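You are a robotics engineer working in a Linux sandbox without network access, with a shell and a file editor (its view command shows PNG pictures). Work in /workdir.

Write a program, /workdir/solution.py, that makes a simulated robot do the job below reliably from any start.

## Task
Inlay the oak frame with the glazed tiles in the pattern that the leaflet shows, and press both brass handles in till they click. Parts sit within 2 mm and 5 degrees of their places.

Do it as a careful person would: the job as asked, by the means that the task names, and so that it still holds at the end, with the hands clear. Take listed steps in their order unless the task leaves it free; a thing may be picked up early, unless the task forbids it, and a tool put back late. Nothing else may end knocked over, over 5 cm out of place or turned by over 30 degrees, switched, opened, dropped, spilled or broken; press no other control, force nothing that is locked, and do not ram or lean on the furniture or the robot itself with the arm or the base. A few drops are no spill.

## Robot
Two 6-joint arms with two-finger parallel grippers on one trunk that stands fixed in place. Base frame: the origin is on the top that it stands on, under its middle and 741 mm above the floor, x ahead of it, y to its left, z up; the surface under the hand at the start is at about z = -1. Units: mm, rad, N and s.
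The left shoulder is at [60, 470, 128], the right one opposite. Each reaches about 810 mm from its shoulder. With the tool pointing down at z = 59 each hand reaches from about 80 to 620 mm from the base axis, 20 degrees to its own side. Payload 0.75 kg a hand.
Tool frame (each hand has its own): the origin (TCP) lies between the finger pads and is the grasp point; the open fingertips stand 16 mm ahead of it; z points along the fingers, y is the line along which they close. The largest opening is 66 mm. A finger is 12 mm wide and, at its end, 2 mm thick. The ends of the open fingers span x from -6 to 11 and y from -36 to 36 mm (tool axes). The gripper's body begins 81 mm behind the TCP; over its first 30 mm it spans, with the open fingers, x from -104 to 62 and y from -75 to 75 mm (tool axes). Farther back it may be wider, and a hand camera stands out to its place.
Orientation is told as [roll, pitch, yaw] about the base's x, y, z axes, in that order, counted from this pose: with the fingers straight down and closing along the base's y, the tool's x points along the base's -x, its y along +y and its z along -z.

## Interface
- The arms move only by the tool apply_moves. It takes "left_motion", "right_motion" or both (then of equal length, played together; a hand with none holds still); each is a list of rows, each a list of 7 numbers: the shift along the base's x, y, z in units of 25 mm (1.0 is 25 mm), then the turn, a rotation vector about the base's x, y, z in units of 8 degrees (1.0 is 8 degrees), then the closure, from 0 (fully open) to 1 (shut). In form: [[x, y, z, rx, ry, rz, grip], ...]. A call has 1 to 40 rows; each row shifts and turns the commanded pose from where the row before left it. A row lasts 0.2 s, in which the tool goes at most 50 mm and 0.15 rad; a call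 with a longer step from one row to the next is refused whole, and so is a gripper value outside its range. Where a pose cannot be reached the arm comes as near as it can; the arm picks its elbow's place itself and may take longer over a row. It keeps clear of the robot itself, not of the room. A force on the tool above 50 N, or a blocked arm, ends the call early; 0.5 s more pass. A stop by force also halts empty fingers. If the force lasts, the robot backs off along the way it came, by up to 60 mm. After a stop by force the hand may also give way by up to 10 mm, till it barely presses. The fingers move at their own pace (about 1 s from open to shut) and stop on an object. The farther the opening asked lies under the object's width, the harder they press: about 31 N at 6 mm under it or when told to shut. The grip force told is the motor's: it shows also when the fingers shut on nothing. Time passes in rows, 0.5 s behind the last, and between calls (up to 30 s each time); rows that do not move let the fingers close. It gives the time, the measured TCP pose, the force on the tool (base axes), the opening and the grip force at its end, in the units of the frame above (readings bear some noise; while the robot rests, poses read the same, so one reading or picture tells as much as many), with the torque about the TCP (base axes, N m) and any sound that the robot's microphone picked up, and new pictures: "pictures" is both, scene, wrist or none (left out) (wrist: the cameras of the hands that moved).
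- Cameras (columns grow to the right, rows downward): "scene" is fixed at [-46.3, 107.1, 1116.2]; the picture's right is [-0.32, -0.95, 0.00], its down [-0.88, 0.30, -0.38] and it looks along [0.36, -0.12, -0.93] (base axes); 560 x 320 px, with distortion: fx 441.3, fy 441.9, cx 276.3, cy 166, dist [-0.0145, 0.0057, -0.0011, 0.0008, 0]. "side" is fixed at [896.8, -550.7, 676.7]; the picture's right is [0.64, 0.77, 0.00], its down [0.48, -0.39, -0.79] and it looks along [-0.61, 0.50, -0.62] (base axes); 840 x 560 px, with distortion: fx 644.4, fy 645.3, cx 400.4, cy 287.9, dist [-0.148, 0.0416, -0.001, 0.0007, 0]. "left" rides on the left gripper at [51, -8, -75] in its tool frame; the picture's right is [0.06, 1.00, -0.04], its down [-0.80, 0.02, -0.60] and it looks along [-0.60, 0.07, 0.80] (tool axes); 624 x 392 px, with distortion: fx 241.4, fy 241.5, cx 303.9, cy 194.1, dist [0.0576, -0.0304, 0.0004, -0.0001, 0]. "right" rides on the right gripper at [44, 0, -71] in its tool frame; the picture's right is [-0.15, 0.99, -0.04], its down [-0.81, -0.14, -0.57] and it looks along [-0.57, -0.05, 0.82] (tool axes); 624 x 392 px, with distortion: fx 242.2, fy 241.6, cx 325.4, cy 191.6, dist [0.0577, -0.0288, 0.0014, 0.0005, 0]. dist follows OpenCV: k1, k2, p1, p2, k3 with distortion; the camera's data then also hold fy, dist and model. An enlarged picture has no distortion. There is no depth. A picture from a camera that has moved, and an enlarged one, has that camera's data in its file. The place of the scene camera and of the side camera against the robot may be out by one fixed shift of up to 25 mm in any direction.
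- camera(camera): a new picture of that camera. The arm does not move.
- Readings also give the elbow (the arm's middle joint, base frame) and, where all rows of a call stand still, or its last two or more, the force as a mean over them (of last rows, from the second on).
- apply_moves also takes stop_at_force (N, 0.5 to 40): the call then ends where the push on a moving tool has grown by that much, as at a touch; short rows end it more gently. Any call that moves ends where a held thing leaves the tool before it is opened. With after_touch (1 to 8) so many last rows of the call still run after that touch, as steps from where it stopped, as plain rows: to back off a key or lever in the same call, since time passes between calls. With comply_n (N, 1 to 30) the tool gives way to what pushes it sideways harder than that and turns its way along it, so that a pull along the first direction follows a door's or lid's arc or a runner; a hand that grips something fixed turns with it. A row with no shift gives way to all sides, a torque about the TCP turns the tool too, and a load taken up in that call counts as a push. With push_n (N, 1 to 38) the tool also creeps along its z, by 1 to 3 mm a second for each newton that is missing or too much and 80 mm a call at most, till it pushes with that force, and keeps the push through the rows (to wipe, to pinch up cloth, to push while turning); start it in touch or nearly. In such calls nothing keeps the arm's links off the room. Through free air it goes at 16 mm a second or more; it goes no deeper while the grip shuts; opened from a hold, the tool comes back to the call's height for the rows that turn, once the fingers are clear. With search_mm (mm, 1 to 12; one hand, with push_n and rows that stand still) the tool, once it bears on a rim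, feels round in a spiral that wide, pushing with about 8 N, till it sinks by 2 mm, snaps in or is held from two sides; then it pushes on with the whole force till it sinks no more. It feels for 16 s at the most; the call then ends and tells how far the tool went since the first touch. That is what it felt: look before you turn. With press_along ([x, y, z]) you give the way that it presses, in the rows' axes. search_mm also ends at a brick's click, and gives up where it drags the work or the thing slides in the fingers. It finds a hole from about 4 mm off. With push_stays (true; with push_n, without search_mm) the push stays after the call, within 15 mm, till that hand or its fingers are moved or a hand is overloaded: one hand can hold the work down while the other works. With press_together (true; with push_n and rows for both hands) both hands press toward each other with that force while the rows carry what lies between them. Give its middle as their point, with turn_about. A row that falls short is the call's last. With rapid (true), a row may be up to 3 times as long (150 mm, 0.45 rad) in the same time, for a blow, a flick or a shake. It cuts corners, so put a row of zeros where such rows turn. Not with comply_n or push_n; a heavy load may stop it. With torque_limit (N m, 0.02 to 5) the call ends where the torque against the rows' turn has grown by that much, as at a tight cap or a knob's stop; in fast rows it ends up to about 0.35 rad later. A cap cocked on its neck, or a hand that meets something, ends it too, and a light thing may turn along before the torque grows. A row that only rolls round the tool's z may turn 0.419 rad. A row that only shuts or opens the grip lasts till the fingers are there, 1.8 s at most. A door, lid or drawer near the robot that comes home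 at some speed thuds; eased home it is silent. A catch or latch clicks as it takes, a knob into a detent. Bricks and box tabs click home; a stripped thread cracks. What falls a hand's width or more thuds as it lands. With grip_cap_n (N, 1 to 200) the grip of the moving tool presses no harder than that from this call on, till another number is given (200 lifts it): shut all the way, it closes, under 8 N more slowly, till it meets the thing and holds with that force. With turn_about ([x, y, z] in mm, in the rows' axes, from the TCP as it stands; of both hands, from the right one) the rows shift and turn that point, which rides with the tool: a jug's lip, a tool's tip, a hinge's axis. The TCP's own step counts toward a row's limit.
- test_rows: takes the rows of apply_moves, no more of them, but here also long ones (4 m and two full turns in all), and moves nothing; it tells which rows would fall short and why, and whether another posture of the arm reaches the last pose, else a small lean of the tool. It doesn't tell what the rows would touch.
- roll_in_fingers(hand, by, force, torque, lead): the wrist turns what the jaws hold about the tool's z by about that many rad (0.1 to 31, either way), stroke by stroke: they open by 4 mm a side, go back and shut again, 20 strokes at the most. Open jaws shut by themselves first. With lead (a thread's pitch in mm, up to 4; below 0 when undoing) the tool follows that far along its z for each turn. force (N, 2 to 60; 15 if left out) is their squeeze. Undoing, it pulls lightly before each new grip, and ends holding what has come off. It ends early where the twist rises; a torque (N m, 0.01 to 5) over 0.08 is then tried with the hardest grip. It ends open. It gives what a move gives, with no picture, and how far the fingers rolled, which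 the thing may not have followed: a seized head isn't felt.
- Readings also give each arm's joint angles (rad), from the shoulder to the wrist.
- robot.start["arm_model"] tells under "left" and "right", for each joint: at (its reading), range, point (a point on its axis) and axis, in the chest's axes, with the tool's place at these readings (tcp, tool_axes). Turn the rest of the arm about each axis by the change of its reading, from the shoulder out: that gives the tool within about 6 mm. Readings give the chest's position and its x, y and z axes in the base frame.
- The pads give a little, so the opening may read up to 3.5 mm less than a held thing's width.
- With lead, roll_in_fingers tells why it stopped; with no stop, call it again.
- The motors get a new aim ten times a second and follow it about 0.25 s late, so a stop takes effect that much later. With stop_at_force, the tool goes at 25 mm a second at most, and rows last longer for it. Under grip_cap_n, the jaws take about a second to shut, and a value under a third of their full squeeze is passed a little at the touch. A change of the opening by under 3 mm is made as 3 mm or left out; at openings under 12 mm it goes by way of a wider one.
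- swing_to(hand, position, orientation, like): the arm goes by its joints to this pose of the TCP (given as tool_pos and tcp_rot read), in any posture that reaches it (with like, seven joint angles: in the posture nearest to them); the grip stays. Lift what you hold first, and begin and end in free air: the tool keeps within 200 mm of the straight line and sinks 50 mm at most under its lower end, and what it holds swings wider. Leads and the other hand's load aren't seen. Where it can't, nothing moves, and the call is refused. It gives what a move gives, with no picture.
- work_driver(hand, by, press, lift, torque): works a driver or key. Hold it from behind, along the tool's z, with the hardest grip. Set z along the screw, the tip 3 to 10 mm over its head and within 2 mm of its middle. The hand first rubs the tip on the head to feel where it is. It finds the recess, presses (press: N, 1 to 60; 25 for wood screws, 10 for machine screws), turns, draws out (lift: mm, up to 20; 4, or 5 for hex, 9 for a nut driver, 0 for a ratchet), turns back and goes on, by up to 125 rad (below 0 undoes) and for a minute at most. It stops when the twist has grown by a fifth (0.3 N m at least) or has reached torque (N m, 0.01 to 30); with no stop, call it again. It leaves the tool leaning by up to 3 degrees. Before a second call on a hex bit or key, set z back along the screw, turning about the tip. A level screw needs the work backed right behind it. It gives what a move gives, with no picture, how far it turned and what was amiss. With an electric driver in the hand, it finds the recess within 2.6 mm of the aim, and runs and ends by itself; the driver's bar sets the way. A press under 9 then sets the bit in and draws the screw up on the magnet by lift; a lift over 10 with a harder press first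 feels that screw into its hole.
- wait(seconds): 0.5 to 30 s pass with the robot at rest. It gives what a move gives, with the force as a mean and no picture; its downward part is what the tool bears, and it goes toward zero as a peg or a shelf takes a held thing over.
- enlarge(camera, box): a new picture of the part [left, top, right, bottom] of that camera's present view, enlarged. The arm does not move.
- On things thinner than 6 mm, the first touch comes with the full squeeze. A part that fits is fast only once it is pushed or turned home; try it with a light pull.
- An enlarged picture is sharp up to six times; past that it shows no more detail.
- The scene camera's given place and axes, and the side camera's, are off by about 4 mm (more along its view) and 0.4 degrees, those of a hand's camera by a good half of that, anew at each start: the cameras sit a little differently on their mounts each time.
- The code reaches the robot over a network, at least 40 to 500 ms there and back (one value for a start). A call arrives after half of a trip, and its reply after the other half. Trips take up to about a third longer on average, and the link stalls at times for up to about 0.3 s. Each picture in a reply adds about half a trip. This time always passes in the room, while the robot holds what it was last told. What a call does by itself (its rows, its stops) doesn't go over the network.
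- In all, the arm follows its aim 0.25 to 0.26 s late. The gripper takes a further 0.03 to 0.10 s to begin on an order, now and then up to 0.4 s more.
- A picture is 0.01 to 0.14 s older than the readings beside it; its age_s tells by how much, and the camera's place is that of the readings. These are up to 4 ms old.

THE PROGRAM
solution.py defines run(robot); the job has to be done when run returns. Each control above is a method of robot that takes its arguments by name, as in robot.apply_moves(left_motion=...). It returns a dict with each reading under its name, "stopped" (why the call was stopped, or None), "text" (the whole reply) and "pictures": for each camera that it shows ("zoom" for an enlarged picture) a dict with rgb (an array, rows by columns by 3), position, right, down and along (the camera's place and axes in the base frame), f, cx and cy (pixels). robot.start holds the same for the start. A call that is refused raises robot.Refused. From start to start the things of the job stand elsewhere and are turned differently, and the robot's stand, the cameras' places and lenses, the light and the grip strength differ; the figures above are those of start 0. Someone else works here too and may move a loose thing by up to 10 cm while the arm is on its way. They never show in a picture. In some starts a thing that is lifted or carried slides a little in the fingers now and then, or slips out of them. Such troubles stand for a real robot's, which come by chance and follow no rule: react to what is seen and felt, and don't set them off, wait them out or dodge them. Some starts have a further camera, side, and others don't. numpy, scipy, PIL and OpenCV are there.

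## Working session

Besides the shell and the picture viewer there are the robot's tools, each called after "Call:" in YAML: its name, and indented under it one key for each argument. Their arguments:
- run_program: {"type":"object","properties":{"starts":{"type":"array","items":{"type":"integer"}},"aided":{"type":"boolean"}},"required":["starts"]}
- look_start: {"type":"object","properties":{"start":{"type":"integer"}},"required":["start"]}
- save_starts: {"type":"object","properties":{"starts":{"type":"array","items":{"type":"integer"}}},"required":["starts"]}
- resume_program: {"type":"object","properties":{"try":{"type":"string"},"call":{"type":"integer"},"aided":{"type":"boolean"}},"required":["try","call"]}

Start 0 reads:
t: 0.0
left_tool_pos: [395.9, 470.8, 248.2]
left_tcp_rot: [-0.002, 0.014, 0.002]
left_wrist_force: [0.0, 0.0, 0.0]
left_moment: [-0.02, 0.01, 0.04]
left_width: 66.1
left_gripper_force: 0.0
left_joint angles: [-0.003, -0.066, 0.0, 1.583, 0.002, 1.641, -0.003]
left_elbow: [99.0, 470.1, 431.1]
right_tool_pos: [376.2, -404.6, 253.7]
right_tcp_rot: [-0.005, 0.012, 0.002]
right_wrist_force: [0.8, -0.3, 0.6]
right_moment: [0.01, 0.04, -0.03]
right_width: 66.1
right_gripper_force: 0.0
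right_joint angles: [0.204, -0.11, 0.0, 1.611, -0.002, 1.655, 0.202]
right_elbow: [86.0, -464.9, 432.9]
chest position: [0.1, 0.2, 127.9]
chest axes: [[1.0, 0.0005, 0.0], [-0.0005, 1.0, 0.0], [0.0, 0.0, 1.0]]
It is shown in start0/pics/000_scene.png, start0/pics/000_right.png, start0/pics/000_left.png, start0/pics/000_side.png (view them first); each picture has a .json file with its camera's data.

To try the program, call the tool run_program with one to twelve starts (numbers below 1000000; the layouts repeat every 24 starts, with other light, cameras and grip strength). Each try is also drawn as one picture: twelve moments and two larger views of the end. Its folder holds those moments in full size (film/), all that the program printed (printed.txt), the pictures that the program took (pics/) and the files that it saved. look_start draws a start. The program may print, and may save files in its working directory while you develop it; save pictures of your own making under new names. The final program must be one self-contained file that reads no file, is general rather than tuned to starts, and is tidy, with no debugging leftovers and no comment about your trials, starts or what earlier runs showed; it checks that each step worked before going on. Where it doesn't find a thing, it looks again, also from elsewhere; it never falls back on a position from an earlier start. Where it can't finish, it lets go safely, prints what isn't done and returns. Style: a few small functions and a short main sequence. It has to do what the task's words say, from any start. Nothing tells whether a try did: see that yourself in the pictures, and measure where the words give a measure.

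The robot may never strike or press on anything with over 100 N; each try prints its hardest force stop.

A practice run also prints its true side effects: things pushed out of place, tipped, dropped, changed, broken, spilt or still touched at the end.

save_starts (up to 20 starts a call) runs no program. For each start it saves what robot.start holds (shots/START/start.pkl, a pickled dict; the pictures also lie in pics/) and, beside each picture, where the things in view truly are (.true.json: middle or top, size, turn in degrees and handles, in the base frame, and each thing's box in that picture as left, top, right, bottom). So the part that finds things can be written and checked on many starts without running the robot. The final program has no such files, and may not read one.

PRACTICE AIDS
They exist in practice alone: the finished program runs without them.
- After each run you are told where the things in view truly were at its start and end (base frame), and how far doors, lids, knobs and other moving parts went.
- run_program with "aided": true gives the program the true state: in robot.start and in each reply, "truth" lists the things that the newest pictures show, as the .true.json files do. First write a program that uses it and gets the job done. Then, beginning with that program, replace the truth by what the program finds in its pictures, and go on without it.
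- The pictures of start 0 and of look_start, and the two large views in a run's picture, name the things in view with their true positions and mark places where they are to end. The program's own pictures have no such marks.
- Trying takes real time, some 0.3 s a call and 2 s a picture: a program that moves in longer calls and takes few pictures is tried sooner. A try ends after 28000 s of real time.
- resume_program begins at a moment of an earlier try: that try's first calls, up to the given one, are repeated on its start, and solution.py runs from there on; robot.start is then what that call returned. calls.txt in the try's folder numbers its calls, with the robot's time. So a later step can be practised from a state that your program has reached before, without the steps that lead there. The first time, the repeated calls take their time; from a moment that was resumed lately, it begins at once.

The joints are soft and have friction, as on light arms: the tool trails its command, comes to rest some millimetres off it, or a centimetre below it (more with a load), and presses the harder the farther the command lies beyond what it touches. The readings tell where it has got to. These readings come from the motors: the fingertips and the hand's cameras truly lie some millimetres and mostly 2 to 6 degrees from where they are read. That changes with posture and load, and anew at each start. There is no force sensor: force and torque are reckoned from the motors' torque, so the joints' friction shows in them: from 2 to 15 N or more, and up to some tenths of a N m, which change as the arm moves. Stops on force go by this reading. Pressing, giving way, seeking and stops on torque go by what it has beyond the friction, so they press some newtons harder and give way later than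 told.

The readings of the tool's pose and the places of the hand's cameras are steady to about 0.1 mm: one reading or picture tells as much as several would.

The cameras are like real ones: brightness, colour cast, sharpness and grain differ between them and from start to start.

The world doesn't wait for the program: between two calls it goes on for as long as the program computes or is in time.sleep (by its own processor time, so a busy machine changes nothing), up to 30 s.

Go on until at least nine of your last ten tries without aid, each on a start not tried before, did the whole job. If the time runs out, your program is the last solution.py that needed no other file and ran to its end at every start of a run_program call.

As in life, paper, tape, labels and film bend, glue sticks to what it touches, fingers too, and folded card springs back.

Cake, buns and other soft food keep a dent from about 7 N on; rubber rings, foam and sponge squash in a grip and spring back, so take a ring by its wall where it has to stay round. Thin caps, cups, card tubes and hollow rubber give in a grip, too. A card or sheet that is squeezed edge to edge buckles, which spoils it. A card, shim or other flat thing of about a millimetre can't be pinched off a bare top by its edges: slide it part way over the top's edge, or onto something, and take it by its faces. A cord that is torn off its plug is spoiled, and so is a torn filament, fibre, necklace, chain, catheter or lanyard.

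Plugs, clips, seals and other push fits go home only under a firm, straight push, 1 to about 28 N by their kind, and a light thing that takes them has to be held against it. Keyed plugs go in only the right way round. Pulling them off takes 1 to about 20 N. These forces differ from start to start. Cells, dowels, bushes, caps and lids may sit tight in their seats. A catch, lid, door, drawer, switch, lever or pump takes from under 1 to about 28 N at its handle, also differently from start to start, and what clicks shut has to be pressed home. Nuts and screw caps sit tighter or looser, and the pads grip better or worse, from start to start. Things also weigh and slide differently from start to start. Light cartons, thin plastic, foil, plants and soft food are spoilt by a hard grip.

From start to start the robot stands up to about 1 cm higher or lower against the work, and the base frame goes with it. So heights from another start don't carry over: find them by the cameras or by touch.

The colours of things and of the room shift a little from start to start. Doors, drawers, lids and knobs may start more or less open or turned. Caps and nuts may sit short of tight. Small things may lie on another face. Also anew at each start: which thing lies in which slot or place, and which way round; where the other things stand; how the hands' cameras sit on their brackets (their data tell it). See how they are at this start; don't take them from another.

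```bash
cd /workdir; ls -laR . | head -50; cat start0/pics/*.json; nproc; python3 -c "import cv2, scipy, numpy; print(cv2.__version__, scipy.__version__, numpy.__version__)"
```

```text
.:
total 16
drwxr-xr-x  4 agent agent 4096 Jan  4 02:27 .
drwxr-xr-x 22 root  root  4096 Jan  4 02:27 ..
drwxr-xr-x  2 agent agent 4096 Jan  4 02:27 pics
drwxr-xr-x  3 agent agent 4096 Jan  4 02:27 start0

./pics:
total 8
drwxr-xr-x 2 agent agent 4096 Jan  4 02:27 .
drwxr-xr-x 4 agent agent 4096 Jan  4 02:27 ..

./start0:
total 12
drwxr-xr-x 3 agent agent 4096 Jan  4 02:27 .
drwxr-xr-x 4 agent agent 4096 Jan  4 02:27 ..
drwxr-xr-x 2 agent agent 4096 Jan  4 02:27 pics

./start0/pics:
total 1652
drwxr-xr-x 2 agent agent   4096 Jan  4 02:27 .
drwxr-xr-x 3 agent agent   4096 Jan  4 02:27 ..
-rw-r--r-- 1 agent agent    273 Jan  1  1970 000_left.json
-rw-r--r-- 1 agent agent 323628 Jan  1  1970 000_left.png
-rw-r--r-- 1 agent agent    275 Jan  1  1970 000_right.json
-rw-r--r-- 1 agent agent 316175 Jan  1  1970 000_right.png
-rw-r--r-- 1 agent agent    275 Jan  1  1970 000_scene.json
-rw-r--r-- 1 agent agent 295356 Jan  1  1970 000_scene.png
-rw-r--r-- 1 agent agent    272 Jan  1  1970 000_side.json
-rw-r--r-- 1 agent agent 720461 Jan  1  1970 000_side.png
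{"position": [345.3, 464.5, 324.4], "right": [-0.0559, 0.9975, 0.043], "down": [0.8092, 0.0201, 0.5873], "along": [0.5849, 0.0676, -0.8082], "f": 241.4, "cx": 303.9, "cy": 194.1, "fy": 241.5, "dist": [0.0576, -0.0304, 0.0004, -0.0001, 0], "model": "radial", "age_s": 0.014}{"position": [332.3, -404.0, 326.0], "right": [0.1448, 0.9889, 0.0346], "down": [0.8134, -0.1389, 0.5649], "along": [0.5634, -0.0537, -0.8245], "f": 242.2, "cx": 325.4, "cy": 191.6, "fy": 241.6, "dist": [0.0577, -0.0288, 0.0014, 0.0005, 0], "model": "radial", "age_s": 0.021}{"position": [-46.3, 107.1, 1116.2], "right": [-0.3201, -0.9474, 0.0], "down": [-0.8767, 0.2962, -0.3791], "along": [0.3592, -0.1213, -0.9253], "f": 441.3, "cx": 276.3, "cy": 166.0, "fy": 441.9, "dist": [-0.0145, 0.0057, -0.0011, 0.0008, 0], "model": "radial", "age_s": 0.03}{"position": [896.8, -550.7, 676.7], "right": [0.6364, 0.7714, 0.0], "down": [0.4753, -0.3921, -0.7876], "along": [-0.6075, 0.5012, -0.6162], "f": 644.4, "cx": 400.4, "cy": 287.9, "fy": 645.3, "dist": [-0.148, 0.0416, -0.001, 0.0007, 0], "model": "radial", "age_s": 0.023}2
4.12.0 1.16.1 2.3.5
```

View /workdir/start0/pics/000_scene.png

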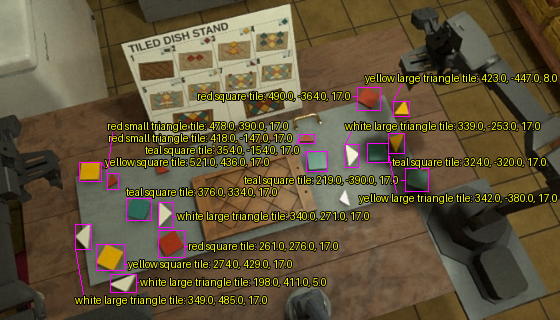

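View /workdir/start0/pics/000_right.png

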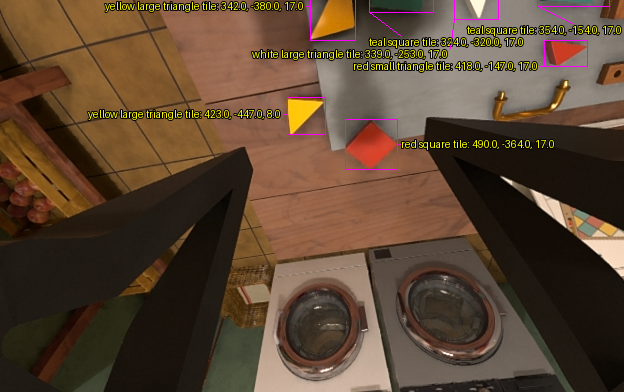

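View /workdir/start0/pics/000_left.png

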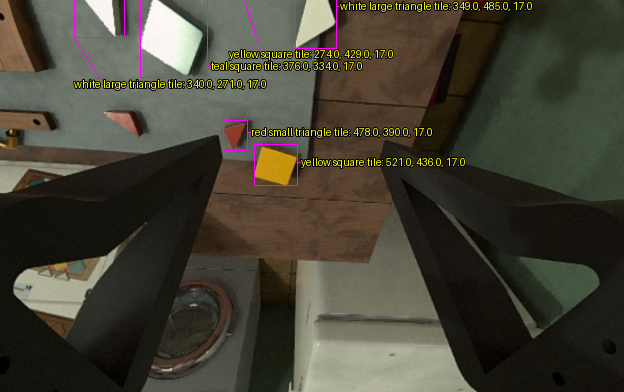

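View /workdir/start0/pics/000_side.png

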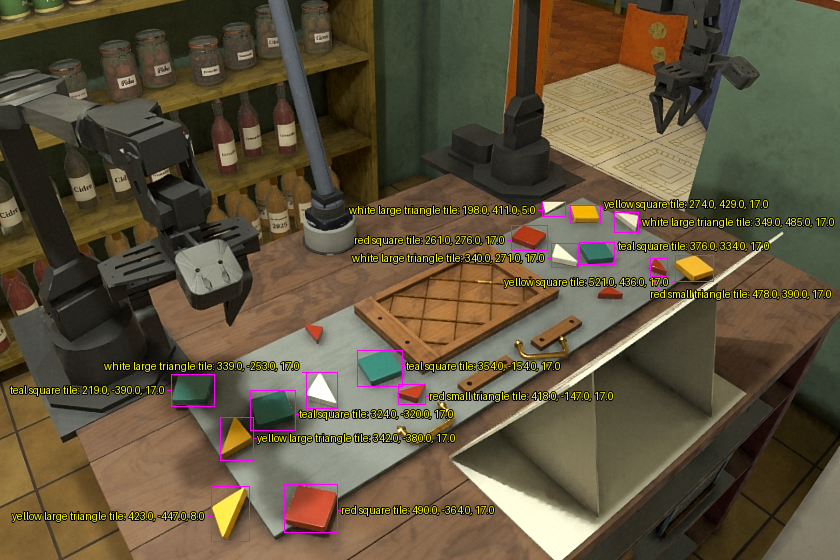

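Call:
save_starts:
  starts: [0,1,2,3,4,5,6,7,8,9,10,11,12,13,14,15,16,17,18,19]

```text
shots/0: start.pkl, pics/000_scene.true.json, pics/000_right.true.json, pics/000_left.true.json, pics/000_side.true.json
shots/1: start.pkl, pics/000_scene.true.json, pics/000_right.true.json, pics/000_left.true.json, pics/000_side.true.json
shots/2: start.pkl, pics/000_scene.true.json, pics/000_right.true.json, pics/000_left.true.json, pics/000_side.true.json
shots/3: start.pkl, pics/000_scene.true.json, pics/000_right.true.json, pics/000_left.true.json, pics/000_side.true.json
shots/4: start.pkl, pics/000_scene.true.json, pics/000_right.true.json, pics/000_left.true.json, pics/000_side.true.json
shots/5: start.pkl, pics/000_scene.true.json, pics/000_right.true.json, pics/000_left.true.json, pics/000_side.true.json
shots/6: start.pkl, pics/000_scene.true.json, pics/000_right.true.json, pics/000_left.true.json, pics/000_side.true.json
shots/7: start.pkl, pics/000_scene.true.json, pics/000_right.true.json, pics/000_left.true.json, pics/000_side.true.json
shots/8: start.pkl, pics/000_scene.true.json, pics/000_right.true.json, pics/000_left.true.json, pics/000_side.true.json
shots/9: start.pkl, pics/000_scene.true.json, pics/000_right.true.json, pics/000_left.true.json, pics/000_side.true.json
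shots/10: start.pkl, pics/000_scene.true.json, pics/000_right.true.json, pics/000_left.true.json, pics/000_side.true.json
shots/11: start.pkl, pics/000_scene.true.json, pics/000_right.true.json, pics/000_left.true.json, pics/000_side.true.json
shots/12: start.pkl, pics/000_scene.true.json, pics/000_right.true.json, pics/000_left.true.json, pics/000_side.true.json
shots/13: start.pkl, pics/000_scene.true.json, pics/000_right.true.json, pics/000_left.true.json, pics/000_side.true.json
shots/14: start.pkl, pics/000_scene.true.json, pics/000_right.true.json, pics/000_left.true.json, pics/000_side.true.json
shots/15: start.pkl, pics/000_scene.true.json, pics/000_right.true.json, pics/000_left.true.json, pics/000_side.true.json
shots/16: start.pkl, pics/000_scene.true.json, pics/000_right.true.json, pics/000_left.true.json, pics/000_side.true.json
shots/17: start.pkl, pics/000_scene.true.json, pics/000_right.true.json, pics/000_left.true.json, pics/000_side.true.json
shots/18: start.pkl, pics/000_scene.true.json, pics/000_right.true.json, pics/000_left.true.json, pics/000_side.true.json
shots/19: start.pkl, pics/000_scene.true.json, pics/000_right.true.json, pics/000_left.true.json, pics/000_side.true.json
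```

Call:
save_starts:
  starts: [20,21,22,23]

```text
shots/20: start.pkl, pics/000_scene.true.json, pics/000_right.true.json, pics/000_left.true.json, pics/000_side.true.json
shots/21: start.pkl, pics/000_scene.true.json, pics/000_right.true.json, pics/000_left.true.json, pics/000_side.true.json
shots/22: start.pkl, pics/000_scene.true.json, pics/000_right.true.json, pics/000_left.true.json, pics/000_side.true.json
shots/23: start.pkl, pics/000_scene.true.json, pics/000_right.true.json, pics/000_left.true.json, pics/000_side.true.json
```

```bash
cd /workdir; ls shots/0 shots/0/pics; cat shots/0/pics/000_side.true.json | head -c 9000; echo; python3 -c "
import pickle
s=pickle.load(open('shots/0/start.pkl','rb'))
for k,v in s.items():
    if k=='pictures':
        for c,p in v.items(): print(c,{a:(b if a!='rgb' else b.shape) for a,b in p.items()})
    else: print(k,':',v)
"
```

```text
shots/0:
pics
start.pkl

shots/0/pics:
000_left.json
000_left.png
000_left.true.json
000_right.json
000_right.png
000_right.true.json
000_scene.json
000_scene.png
000_scene.true.json
000_side.json
000_side.png
000_side.true.json
{"time_s": 0.0, "things": [{"name": "red square tile", "centre": [490.0, -364.0, 17.0], "size": [50.0, 50.0, 13.0], "yaw": -142.0, "tilt": 0, "foot_top_z": [11.0, 24.0], "box": [284, 484, 337, 532]}, {"name": "red square tile", "centre": [261.0, 276.0, 17.0], "size": [50.0, 50.0, 13.0], "yaw": -76.0, "tilt": 0, "foot_top_z": [11.0, 24.0], "box": [511, 225, 547, 250]}, {"name": "yellow square tile", "centre": [521.0, 436.0, 17.0], "size": [50.0, 50.0, 13.0], "yaw": -16.0, "tilt": 0, "foot_top_z": [11.0, 24.0], "box": [675, 255, 713, 281]}, {"name": "yellow square tile", "centre": [274.0, 429.0, 17.0], "size": [50.0, 50.0, 13.0], "yaw": 138.0, "tilt": 0, "foot_top_z":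 [11.0, 24.0], "box": [570, 205, 600, 223]}, {"name": "teal square tile", "centre": [219.0, -390.0, 17.0], "size": [50.0, 50.0, 13.0], "yaw": 144.0, "tilt": 0, "foot_top_z": [11.0, 24.0], "box": [171, 374, 214, 406]}, {"name": "teal square tile", "centre": [354.0, -154.0, 17.0], "size": [50.0, 50.0, 13.0], "yaw": 78.0, "tilt": 0, "foot_top_z": [11.0, 24.0], "box": [357, 350, 402, 386]}, {"name": "teal square tile", "centre": [324.0, -320.0, 17.0], "size": [50.0, 50.0, 13.0], "yaw": 164.0, "tilt": 0, "foot_top_z": [11.0, 24.0], "box": [250, 390, 295, 430]}, {"name": "teal square tile", "centre": [376.0, 334.0, 17.0], "size": [50.0, 50.0, 13.0], "yaw": -32.0, "tilt": 0, "foot_top_z": [11.0, 24.0], "box": [579, 242, 614, 264]}, {"name": "white large triangle tile", "centre": [339.0, -253.0, 17.0], "size": [65.0, 32.0, 13.0], "yaw": 167.0, "tilt": 0, "foot_top_z": [11.0, 24.0], "box": [306, 372, 337, 408]}, {"name": "white large triangle tile", "centre": [349.0, 485.0, 17.0], "size": [65.0, 32.0, 13.0], "yaw": -16.0, "tilt": 0, "foot_top_z": [11.0, 24.0], "box": [614, 212, 638, 232]}, {"name": "white large triangle tile", "centre": [340.0, 271.0, 17.0], "size": [65.0, 32.0, 13.0], "yaw": 165.0, "tilt": 0, "foot_top_z": [11.0, 24.0], "box": [551, 243, 578, 267]}, {"name": "white large triangle tile", "centre": [198.0, 411.0, 5.0], "size": [65.0, 32.0, 13.0], "yaw": 94.0, "tilt": 0, "foot_top_z": [-1.0, 12.0], "box": [542, 201, 565, 216]}, {"name": "yellow large triangle tile", "centre": [423.0, -447.0, 8.0], "size": [65.0, 32.0, 13.0], "yaw": 125.0, "tilt": 17, "foot_top_z": [-8.0, 25.0], "box": [211, 486, 249, 541]}, {"name": "yellow large triangle tile", "centre": [342.0, -380.0, 17.0], "size": [65.0, 32.0, 13.0], "yaw": -44.0, "tilt": 0, "foot_top_z": [11.0, 24.0], "box":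 [220, 417, 253, 460]}, {"name": "red small triangle tile", "centre": [418.0, -147.0, 17.0], "size": [31.0, 31.0, 13.0], "yaw": 117.0, "tilt": 0, "foot_top_z": [11.0, 24.0], "box": [398, 384, 425, 404]}, {"name": "red small triangle tile", "centre": [478.0, 390.0, 17.0], "size": [31.0, 31.0, 13.0], "yaw": 17.0, "tilt": 0, "foot_top_z": [11.0, 24.0], "box": [650, 258, 667, 276]}]}
stopped : None
text : t: 0.0
left_tool_pos: [395.9, 470.8, 248.2]
left_tcp_rot: [-0.002, 0.014, 0.002]
left_wrist_force: [0.0, 0.0, 0.0]
left_moment: [-0.02, 0.01, 0.04]
left_width: 66.1
left_gripper_force: 0.0
left_joint angles: [-0.003, -0.066, 0.0, 1.583, 0.002, 1.641, -0.003]
left_elbow: [99.0, 470.1, 431.1]
right_tool_pos: [376.2, -404.6, 253.7]
right_tcp_rot: [-0.005, 0.012, 0.002]
right_wrist_force: [0.8, -0.3, 0.6]
right_moment: [0.01, 0.04, -0.03]
right_width: 66.1
right_gripper_force: 0.0
right_joint angles: [0.204, -0.11, 0.0, 1.611, -0.002, 1.655, 0.202]
right_elbow: [86.0, -464.9, 432.9]
chest position: [0.1, 0.2, 127.9]
chest axes: [[1.0, 0.0005, 0.0], [-0.0005, 1.0, 0.0], [0.0, 0.0, 1.0]]
t : 0.0
left_tool_pos : [395.9, 470.8, 248.2]
left_tcp_rot : [-0.002, 0.014, 0.002]
left_wrist_force : [0.0, 0.0, 0.0]
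left_moment : [-0.02, 0.01, 0.04]
left_width : 66.1
left_gripper_force : 0.0
left_joint angles : [-0.003, -0.066, 0.0, 1.583, 0.002, 1.641, -0.003]
left_elbow : [99.0, 470.1, 431.1]
right_tool_pos : [376.2, -404.6, 253.7]
right_tcp_rot : [-0.005, 0.012, 0.002]
right_wrist_force : [0.8, -0.3, 0.6]
right_moment : [0.01, 0.04, -0.03]
right_width : 66.1
right_gripper_force : 0.0
right_joint angles : [0.204, -0.11, 0.0, 1.611, -0.002, 1.655, 0.202]
right_elbow : [86.0, -464.9, 432.9]
chest position : [0.1, 0.2, 127.9]
chest axes : [[1.0, 0.0005, 0.0], [-0.0005, 1.0, 0.0], [0.0, 0.0, 1.0]]
scene {'position': array([ -46.3,  107.1, 1116.2]), 'right': array([-0.3201, -0.9474,  0.    ]), 'down': array([-0.8767,  0.2962, -0.3791]), 'along': array([ 0.3592, -0.1213, -0.9253]), 'f': 441.3, 'cx': 276.3, 'cy': 166.0, 'fy': 441.9, 'dist': array([-0.0145,  0.0057, -0.0011,  0.0008,  0.    ]), 'model': 'radial', 'age_s': 0.03, 'rgb': (320, 560, 3)}
right {'position': array([ 332.3, -404. ,  326. ]), 'right': array([0.1448, 0.9889, 0.0346]), 'down': array([ 0.8134, -0.1389,  0.5649]), 'along': array([ 0.5634, -0.0537, -0.8245]), 'f': 242.2, 'cx': 325.4, 'cy': 191.6, 'fy': 241.6, 'dist': array([ 0.0577, -0.0288,  0.0014,  0.0005,  0.    ]), 'model': 'radial', 'age_s': 0.021, 'rgb': (392, 624, 3)}
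left {'position': array([345.3, 464.5, 324.4]), 'right': array([-0.0559,  0.9975,  0.043 ]), 'down': array([0.8092, 0.0201, 0.5873]), 'along': array([ 0.5849,  0.0676, -0.8082]), 'f': 241.4, 'cx': 303.9, 'cy': 194.1, 'fy': 241.5, 'dist': array([ 0.0576, -0.0304,  0.0004, -0.0001,  0.    ]), 'model': 'radial', 'age_s': 0.014, 'rgb': (392, 624, 3)}
side {'position': array([ 896.8, -550.7,  676.7]), 'right': array([0.6364, 0.7714, 0.    ]), 'down': array([ 0.4753, -0.3921, -0.7876]), 'along': array([-0.6075,  0.5012, -0.6162]), 'f': 644.4, 'cx': 400.4, 'cy': 287.9, 'fy': 645.3, 'dist': array([-0.148 ,  0.0416, -0.001 ,  0.0007,  0.    ]), 'model': 'radial', 'age_s': 0.023, 'rgb': (560, 840, 3)}
arm_model : {'left': {'at': [-0.00332, -0.06667, 0.0, 1.58214, 0.0014, 1.64043, -0.00332], 'range': [[-3.05433, 3.05433], [-1.81514, 1.22173], [0.0, 0.0], [0.03491, 3.10669], [-3.05433, 3.05433], [-1.8326, 2.19911], [-3.05433, 3.05433]], 'point': [[60.0, 470.0, -48.0], [60.0, 470.0, 0.0], [60.0, 470.0, 0.0], [99.4, 470.1, 303.3], [299.1, 470.8, 314.4], [399.0, 471.1, 319.9], [397.5, 471.0, 215.2]], 'axis': [[0.0, 0.0, -1.0], [-0.0033, 1.0, 0.0], [0.0, 0.0, 0.0], [-0.0033, 1.0, 0.0], [-0.9985, -0.0033, -0.0552], [-0.0032, 1.0, -0.0014], [0.0144, 0.0015, 0.9999]], 'slides': [False, False, False, False, False, False, False], 'tcp': [396.2, 470.8, 120.2], 'tool_axes': [[-0.9999, -0.0007, 0.0136], [-0.0007, 1.0, -0.0015], [-0.0136, -0.0015, -0.9999]]}, 'right': {'at': [0.20473, -0.10996, 0.0, 1.61146, -0.00157, 1.6544, 0.20211], 'range': [[-3.05433, 3.05433], [-1.81514, 1.22173], [0.0, 0.0], [0.03491, 3.10669], [-3.05433, 3.05433], [-1.8326, 2.19911], [-3.05433, 3.05433]], 'point': [[60.0, -470.0, -48.0], [60.0, -470.0, 0.0], [60.0, -470.0, 0.0], [85.7, -464.7, 304.8], [281.1, -424.1, 318.6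], [378.8, -403.8, 325.5], [377.3, -404.3, 220.8]], 'axis': [[0.0, 0.0, 1.0], [-0.2033, 0.9791, 0.0], [0.0, 0.0, 0.0], [-0.2033, 0.9791, 0.0], [0.9768, 0.2028, 0.0692], [-0.2032, 0.9791, -0.0015], [-0.0138, -0.0044, -0.9999]], 'slides': [False, False, False, False, False, False, False], 'tcp': [376.1, -404.7, 125.8], 'tool_axes': [[-0.9999, -0.0017, 0.013], [-0.0018, 1.0, -0.0044], [-0.013, -0.0044, -0.9999]]}}
```

```bash
cd /workdir; mkdir -p tmp; python3 -c "
import cv2, numpy as np
im=cv2.imread('shots/0/pics/000_scene.png'); cv2.imwrite('tmp/a.png',cv2.resize(im,None,fx=3,fy=3,interpolation=cv2.INTER_CUBIC))
ims=[cv2.imread(f'shots/{i}/pics/000_scene.png') for i in range(24)]
print([i.shape for i in ims])
for k in range(2):
    sub=[cv2.resize(i,(560,320)) for i in ims[k*12:k*12+12]]
    cv2.imwrite(f'tmp/m{k}.png',np.vstack([np.hstack(sub[r*3:r*3+3]) for r in range(4)]))
"; python3 - <<'E'
import json,glob,collections
for i in range(24):
    names={}
    for f in glob.glob(f'/workdir/shots/{i}/pics/*.true.json'):
        j=json.load(open(f))
        for t in j['things']:
            names[(t['name'],tuple(t.get('centre',t.get('top',[]))))]=t
    print(i,dict(collections.Counter(k[0] for k in names)), [k for k in j if k not in('time_s','things')])
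E
```

```text
[(320, 560, 3), (320, 560, 3), (320, 560, 3), (320, 560, 3), (320, 560, 3), (320, 560, 3), (320, 560, 3), (320, 560, 3), (320, 560, 3), (320, 560, 3), (320, 560, 3), (320, 560, 3), (320, 560, 3), (320, 560, 3), (320, 560, 3), (320, 560, 3), (320, 560, 3), (320, 560, 3), (320, 560, 3), (320, 560, 3), (320, 560, 3), (320, 560, 3), (320, 560, 3), (320, 560, 3)]
0 {'red square tile': 2, 'yellow square tile': 2, 'teal square tile': 4, 'white large triangle tile': 4, 'yellow large triangle tile': 2, 'red small triangle tile': 2} []
1 {'red square tile': 2, 'yellow square tile': 2, 'teal square tile': 4, 'white large triangle tile': 4, 'yellow large triangle tile': 2, 'red small triangle tile': 2} []
2 {'red square tile': 2, 'yellow square tile': 2, 'teal square tile': 4, 'white large triangle tile': 4, 'yellow large triangle tile': 2, 'red small triangle tile': 2} []
3 {'red square tile': 2, 'yellow square tile': 2, 'teal square tile': 4, 'white large triangle tile': 4, 'yellow large triangle tile': 2, 'red small triangle tile': 2} []
4 {'red square tile': 2, 'yellow square tile': 2, 'teal square tile': 4, 'white large triangle tile': 4, 'yellow large triangle tile': 2, 'red small triangle tile': 2} []
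5 {'red square tile': 2, 'yellow square tile': 2, 'teal square tile': 4, 'white large triangle tile': 4, 'yellow large triangle tile': 2, 'red small triangle tile': 2} []
6 {'red square tile': 2, 'yellow square tile': 2, 'teal square tile': 4, 'white large triangle tile': 4, 'yellow large triangle tile': 2, 'red small triangle tile': 2} []
7 {'red square tile': 2, 'yellow square tile': 2, 'teal square tile': 4, 'white large triangle tile': 4, 'yellow large triangle tile': 2, 'red small triangle tile': 2} []
8 {'red square tile': 2, 'yellow square tile': 2, 'teal square tile': 4, 'white large triangle tile': 4, 'yellow large triangle tile': 2, 'red small triangle tile': 2} []
9 {'red square tile': 2, 'yellow square tile': 2, 'teal square tile': 4, 'white large triangle tile': 4, 'yellow large triangle tile': 2, 'red small triangle tile': 2} []
10 {'red square tile': 2, 'yellow square tile': 2, 'teal square tile': 4, 'white large triangle tile': 4, 'yellow large triangle tile': 2, 'red small triangle tile': 2} []
11 {'red square tile': 2, 'yellow square tile': 2, 'teal square tile': 4, 'white large triangle tile': 4, 'yellow large triangle tile': 2, 'red small triangle tile': 2} []
12 {'red square tile': 2, 'yellow square tile': 2, 'teal square tile': 4, 'white large triangle tile': 4, 'yellow large triangle tile': 2, 'red small triangle tile': 2} []
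13 {'red square tile': 2, 'yellow square tile': 2, 'teal square tile': 4, 'white large triangle tile': 4, 'yellow large triangle tile': 2, 'red small triangle tile': 2} []
14 {'red square tile': 2, 'yellow square tile': 2, 'teal square tile': 4, 'white large triangle tile': 4, 'yellow large triangle tile': 2, 'red small triangle tile': 2} []
15 {'red square tile': 2, 'yellow square tile': 2, 'teal square tile': 4, 'white large triangle tile': 4, 'yellow large triangle tile': 2, 'red small triangle tile': 2} []
16 {'red square tile': 2, 'yellow square tile': 2, 'teal square tile': 4, 'white large triangle tile': 4, 'yellow large triangle tile': 2, 'red small triangle tile': 2} []
17 {'red square tile': 2, 'yellow square tile': 2, 'teal square tile': 4, 'white large triangle tile': 4, 'yellow large triangle tile': 2, 'red small triangle tile': 2} []
18 {'red square tile': 2, 'yellow square tile': 2, 'teal square tile': 4, 'white large triangle tile': 4, 'yellow large triangle tile': 2, 'red small triangle tile': 2} []
19 {'red square tile': 2, 'yellow square tile': 2, 'teal square tile': 4, 'white large triangle tile': 4, 'yellow large triangle tile': 2, 'red small triangle tile': 2} []
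20 {'red square tile': 2, 'yellow square tile': 2, 'teal square tile': 4, 'white large triangle tile': 4, 'yellow large triangle tile': 2, 'red small triangle tile': 2} []
21 {'red square tile': 2, 'yellow square tile': 2, 'teal square tile': 4, 'white large triangle tile': 4, 'yellow large triangle tile': 2, 'red small triangle tile': 2} []
22 {'red square tile': 2, 'yellow square tile': 2, 'teal square tile': 4, 'white large triangle tile': 4, 'yellow large triangle tile': 2, 'red small triangle tile': 2} []
23 {'red square tile': 2, 'yellow square tile': 2, 'teal square tile': 4, 'white large triangle tile': 4, 'yellow large triangle tile': 2, 'red small triangle tile': 2} []
```

View /workdir/tmp/a.png

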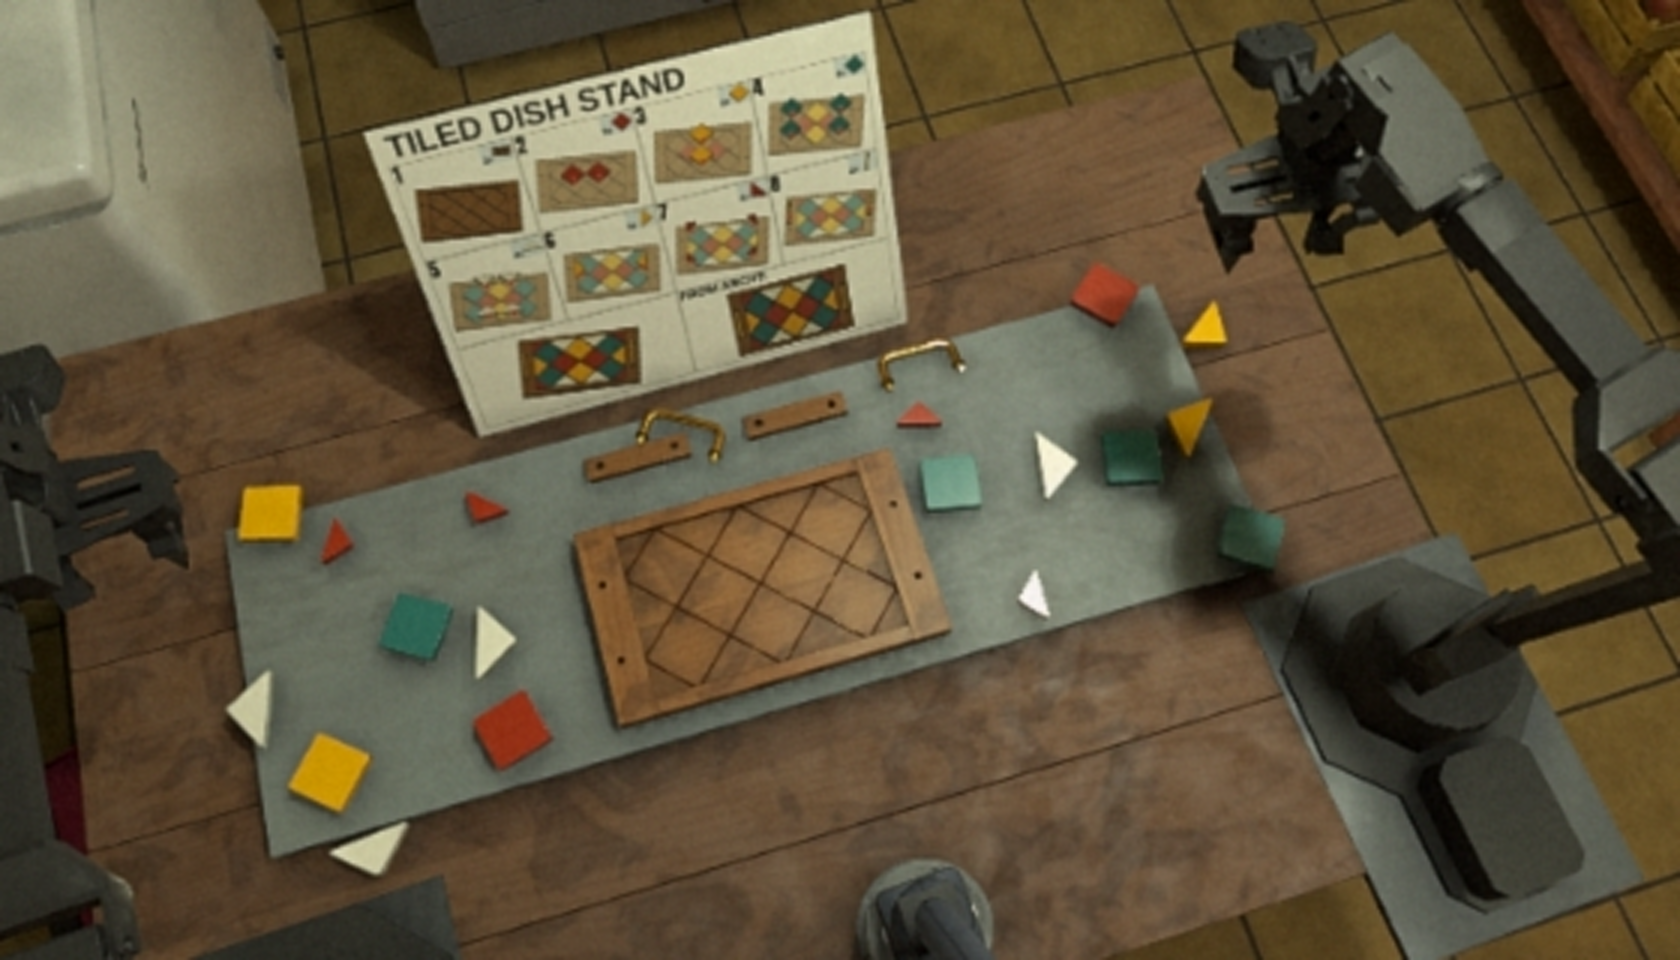

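View /workdir/tmp/m0.png

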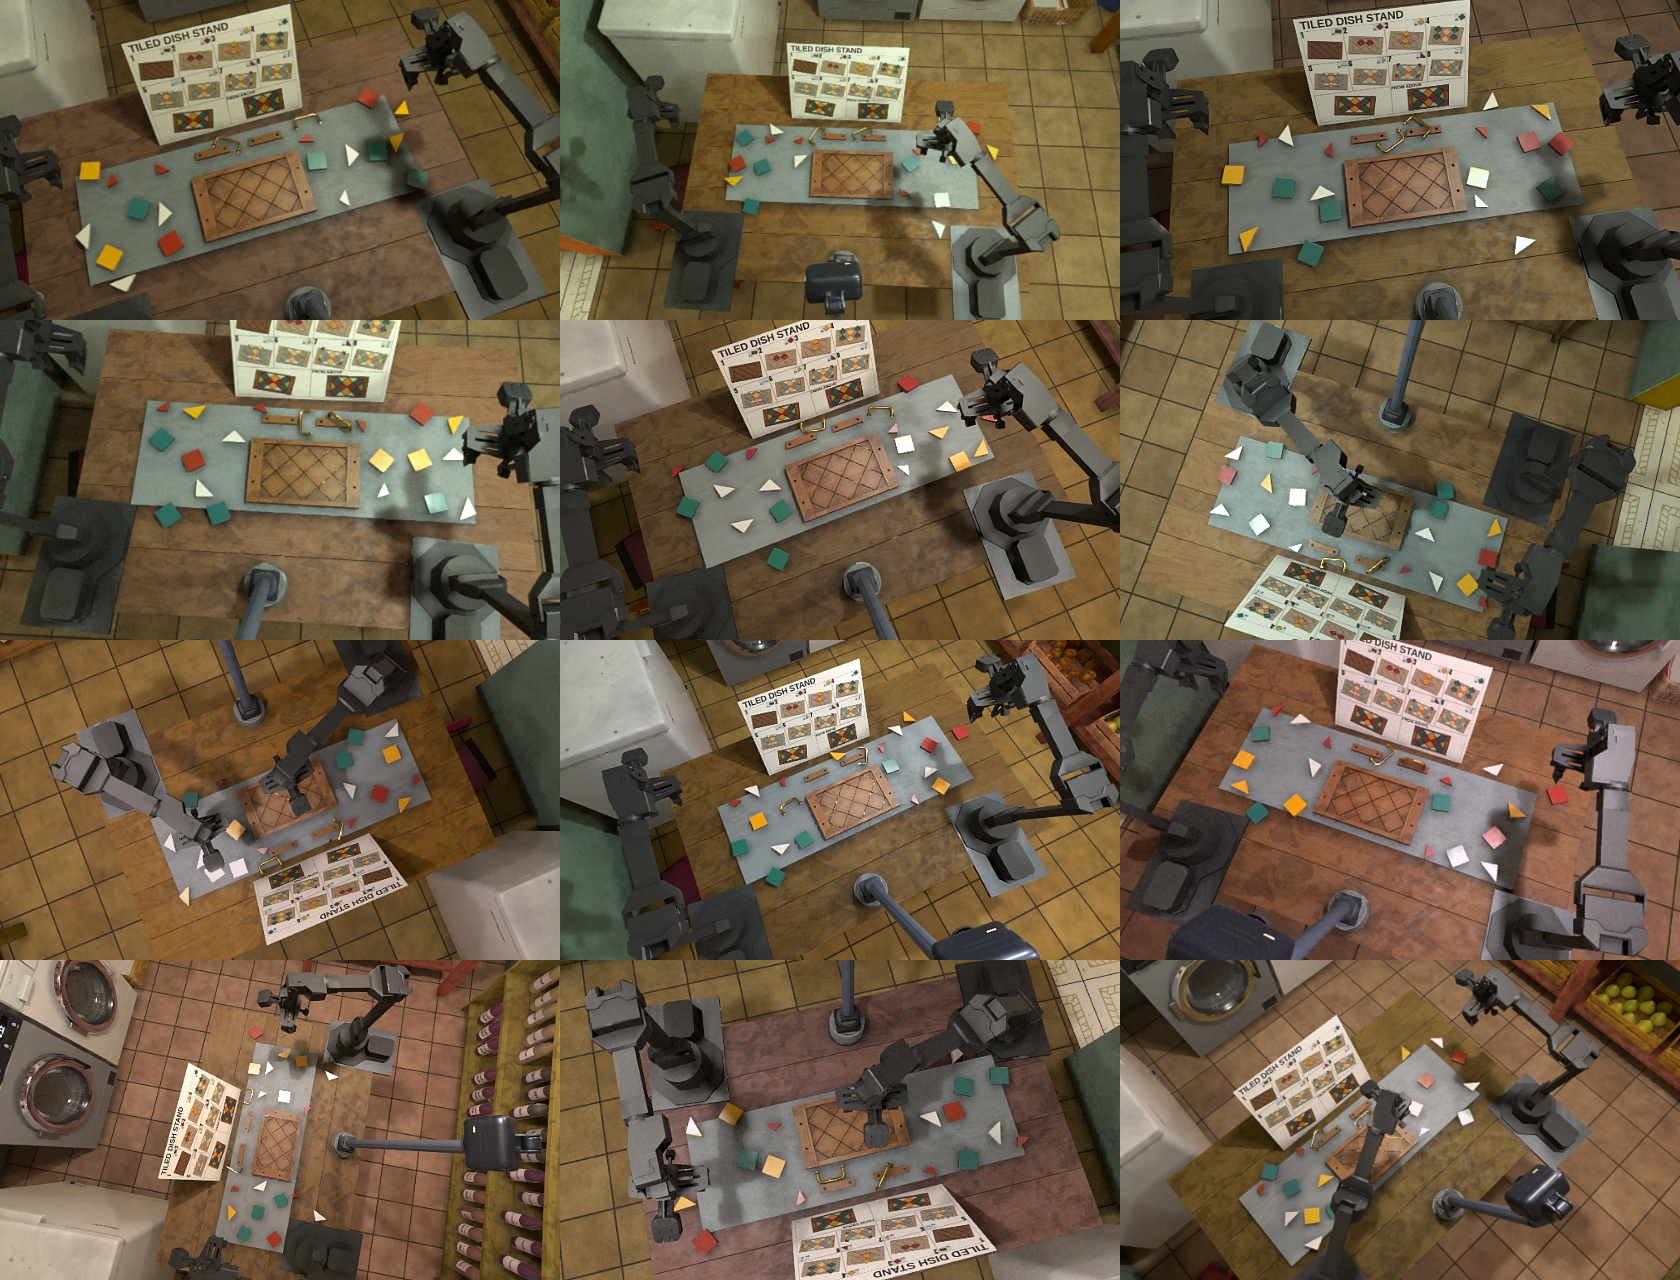

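View /workdir/tmp/m1.png

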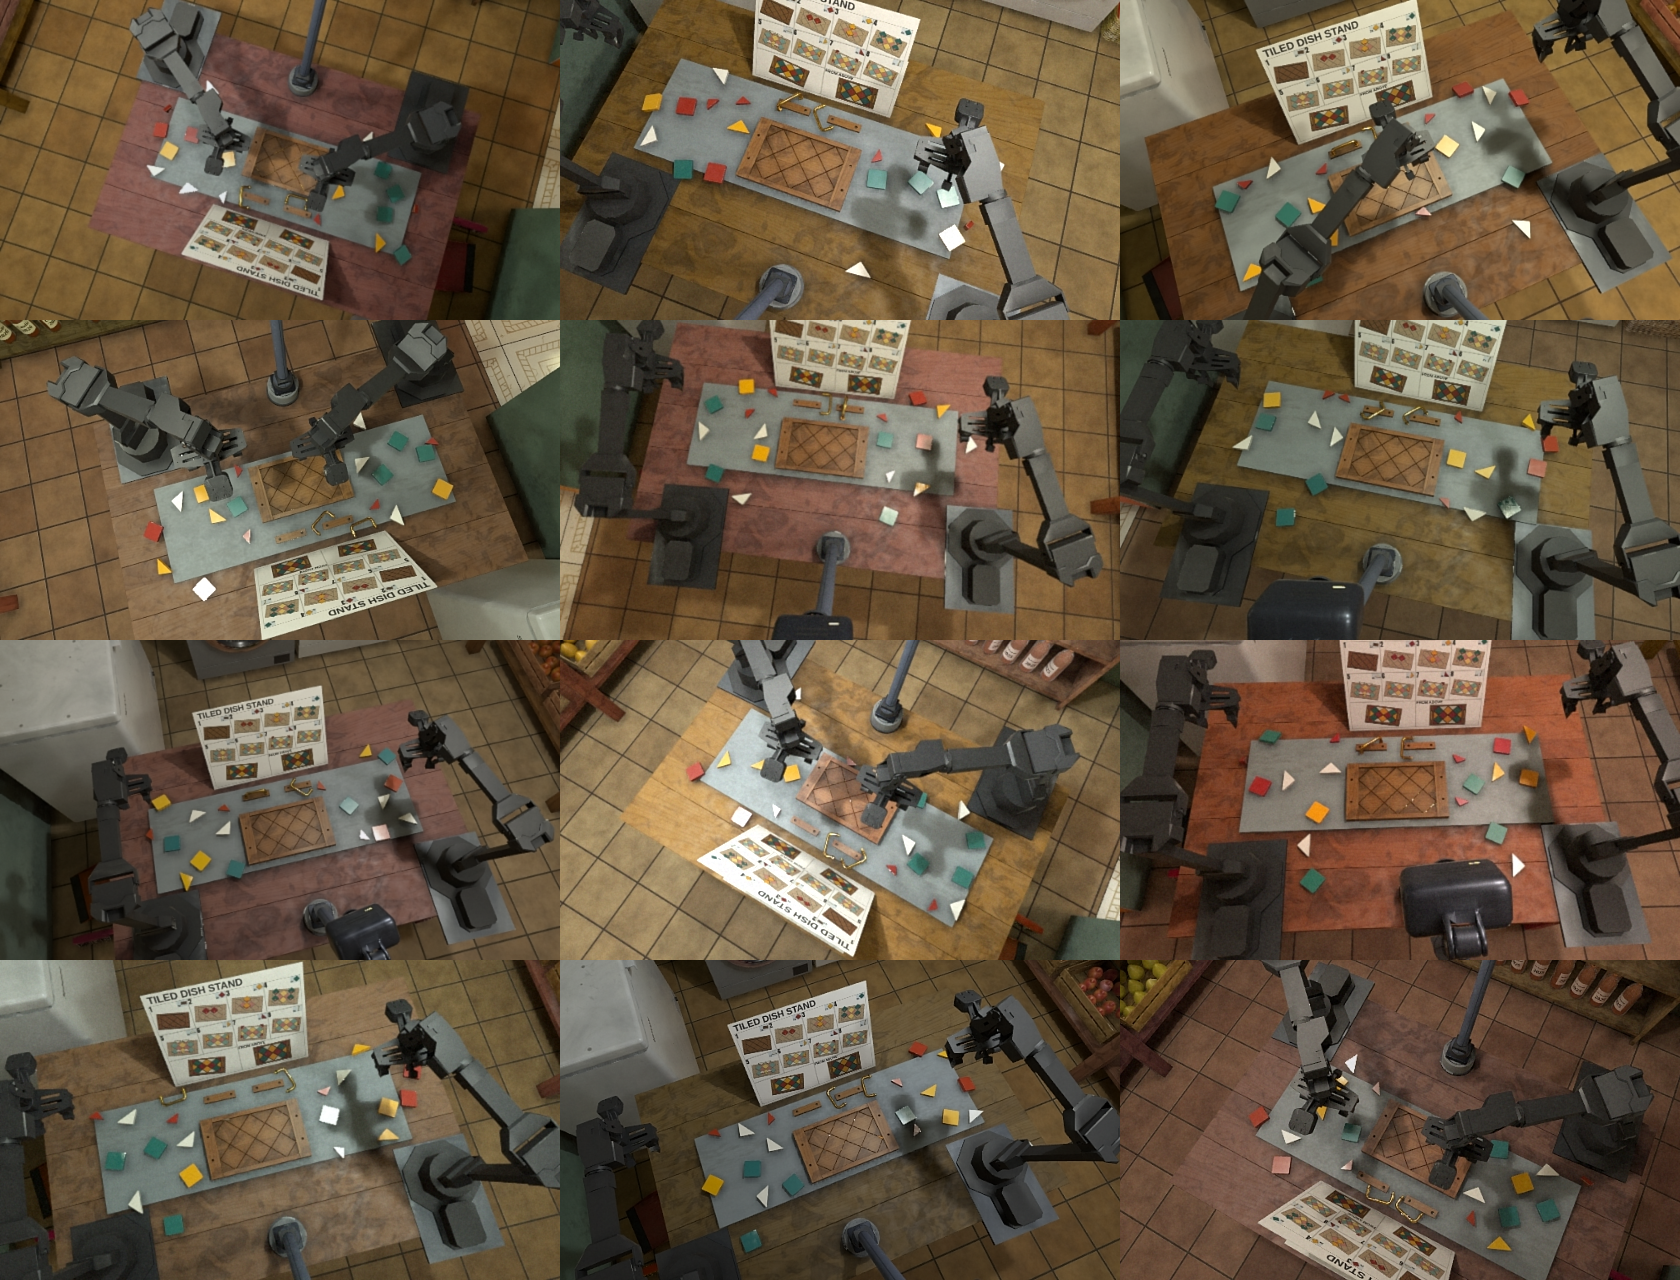

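```bash
cd /workdir; python3 -c "
import cv2, numpy as np
ims=[cv2.imread(f'shots/{i}/pics/000_side.png') for i in range(24)]
print([i.shape for i in ims])
for k in range(2):
    sub=[cv2.resize(i,(630,420),interpolation=cv2.INTER_AREA) for i in ims[k*12:k*12+12]]
    cv2.imwrite(f'tmp/m{k}.png',np.vstack([np.hstack(sub[r*3:r*3+3]) for r in range(4)]))
"
```

```text
[(560, 840, 3), (560, 840, 3), (560, 840, 3), (560, 840, 3), (560, 840, 3), (560, 840, 3), (560, 840, 3), (560, 840, 3), (560, 840, 3), (560, 840, 3), (560, 840, 3), (560, 840, 3), (560, 840, 3), (560, 840, 3), (560, 840, 3), (560, 840, 3), (560, 840, 3), (560, 840, 3), (560, 840, 3), (560, 840, 3), (560, 840, 3), (560, 840, 3), (560, 840, 3), (560, 840, 3)]
```

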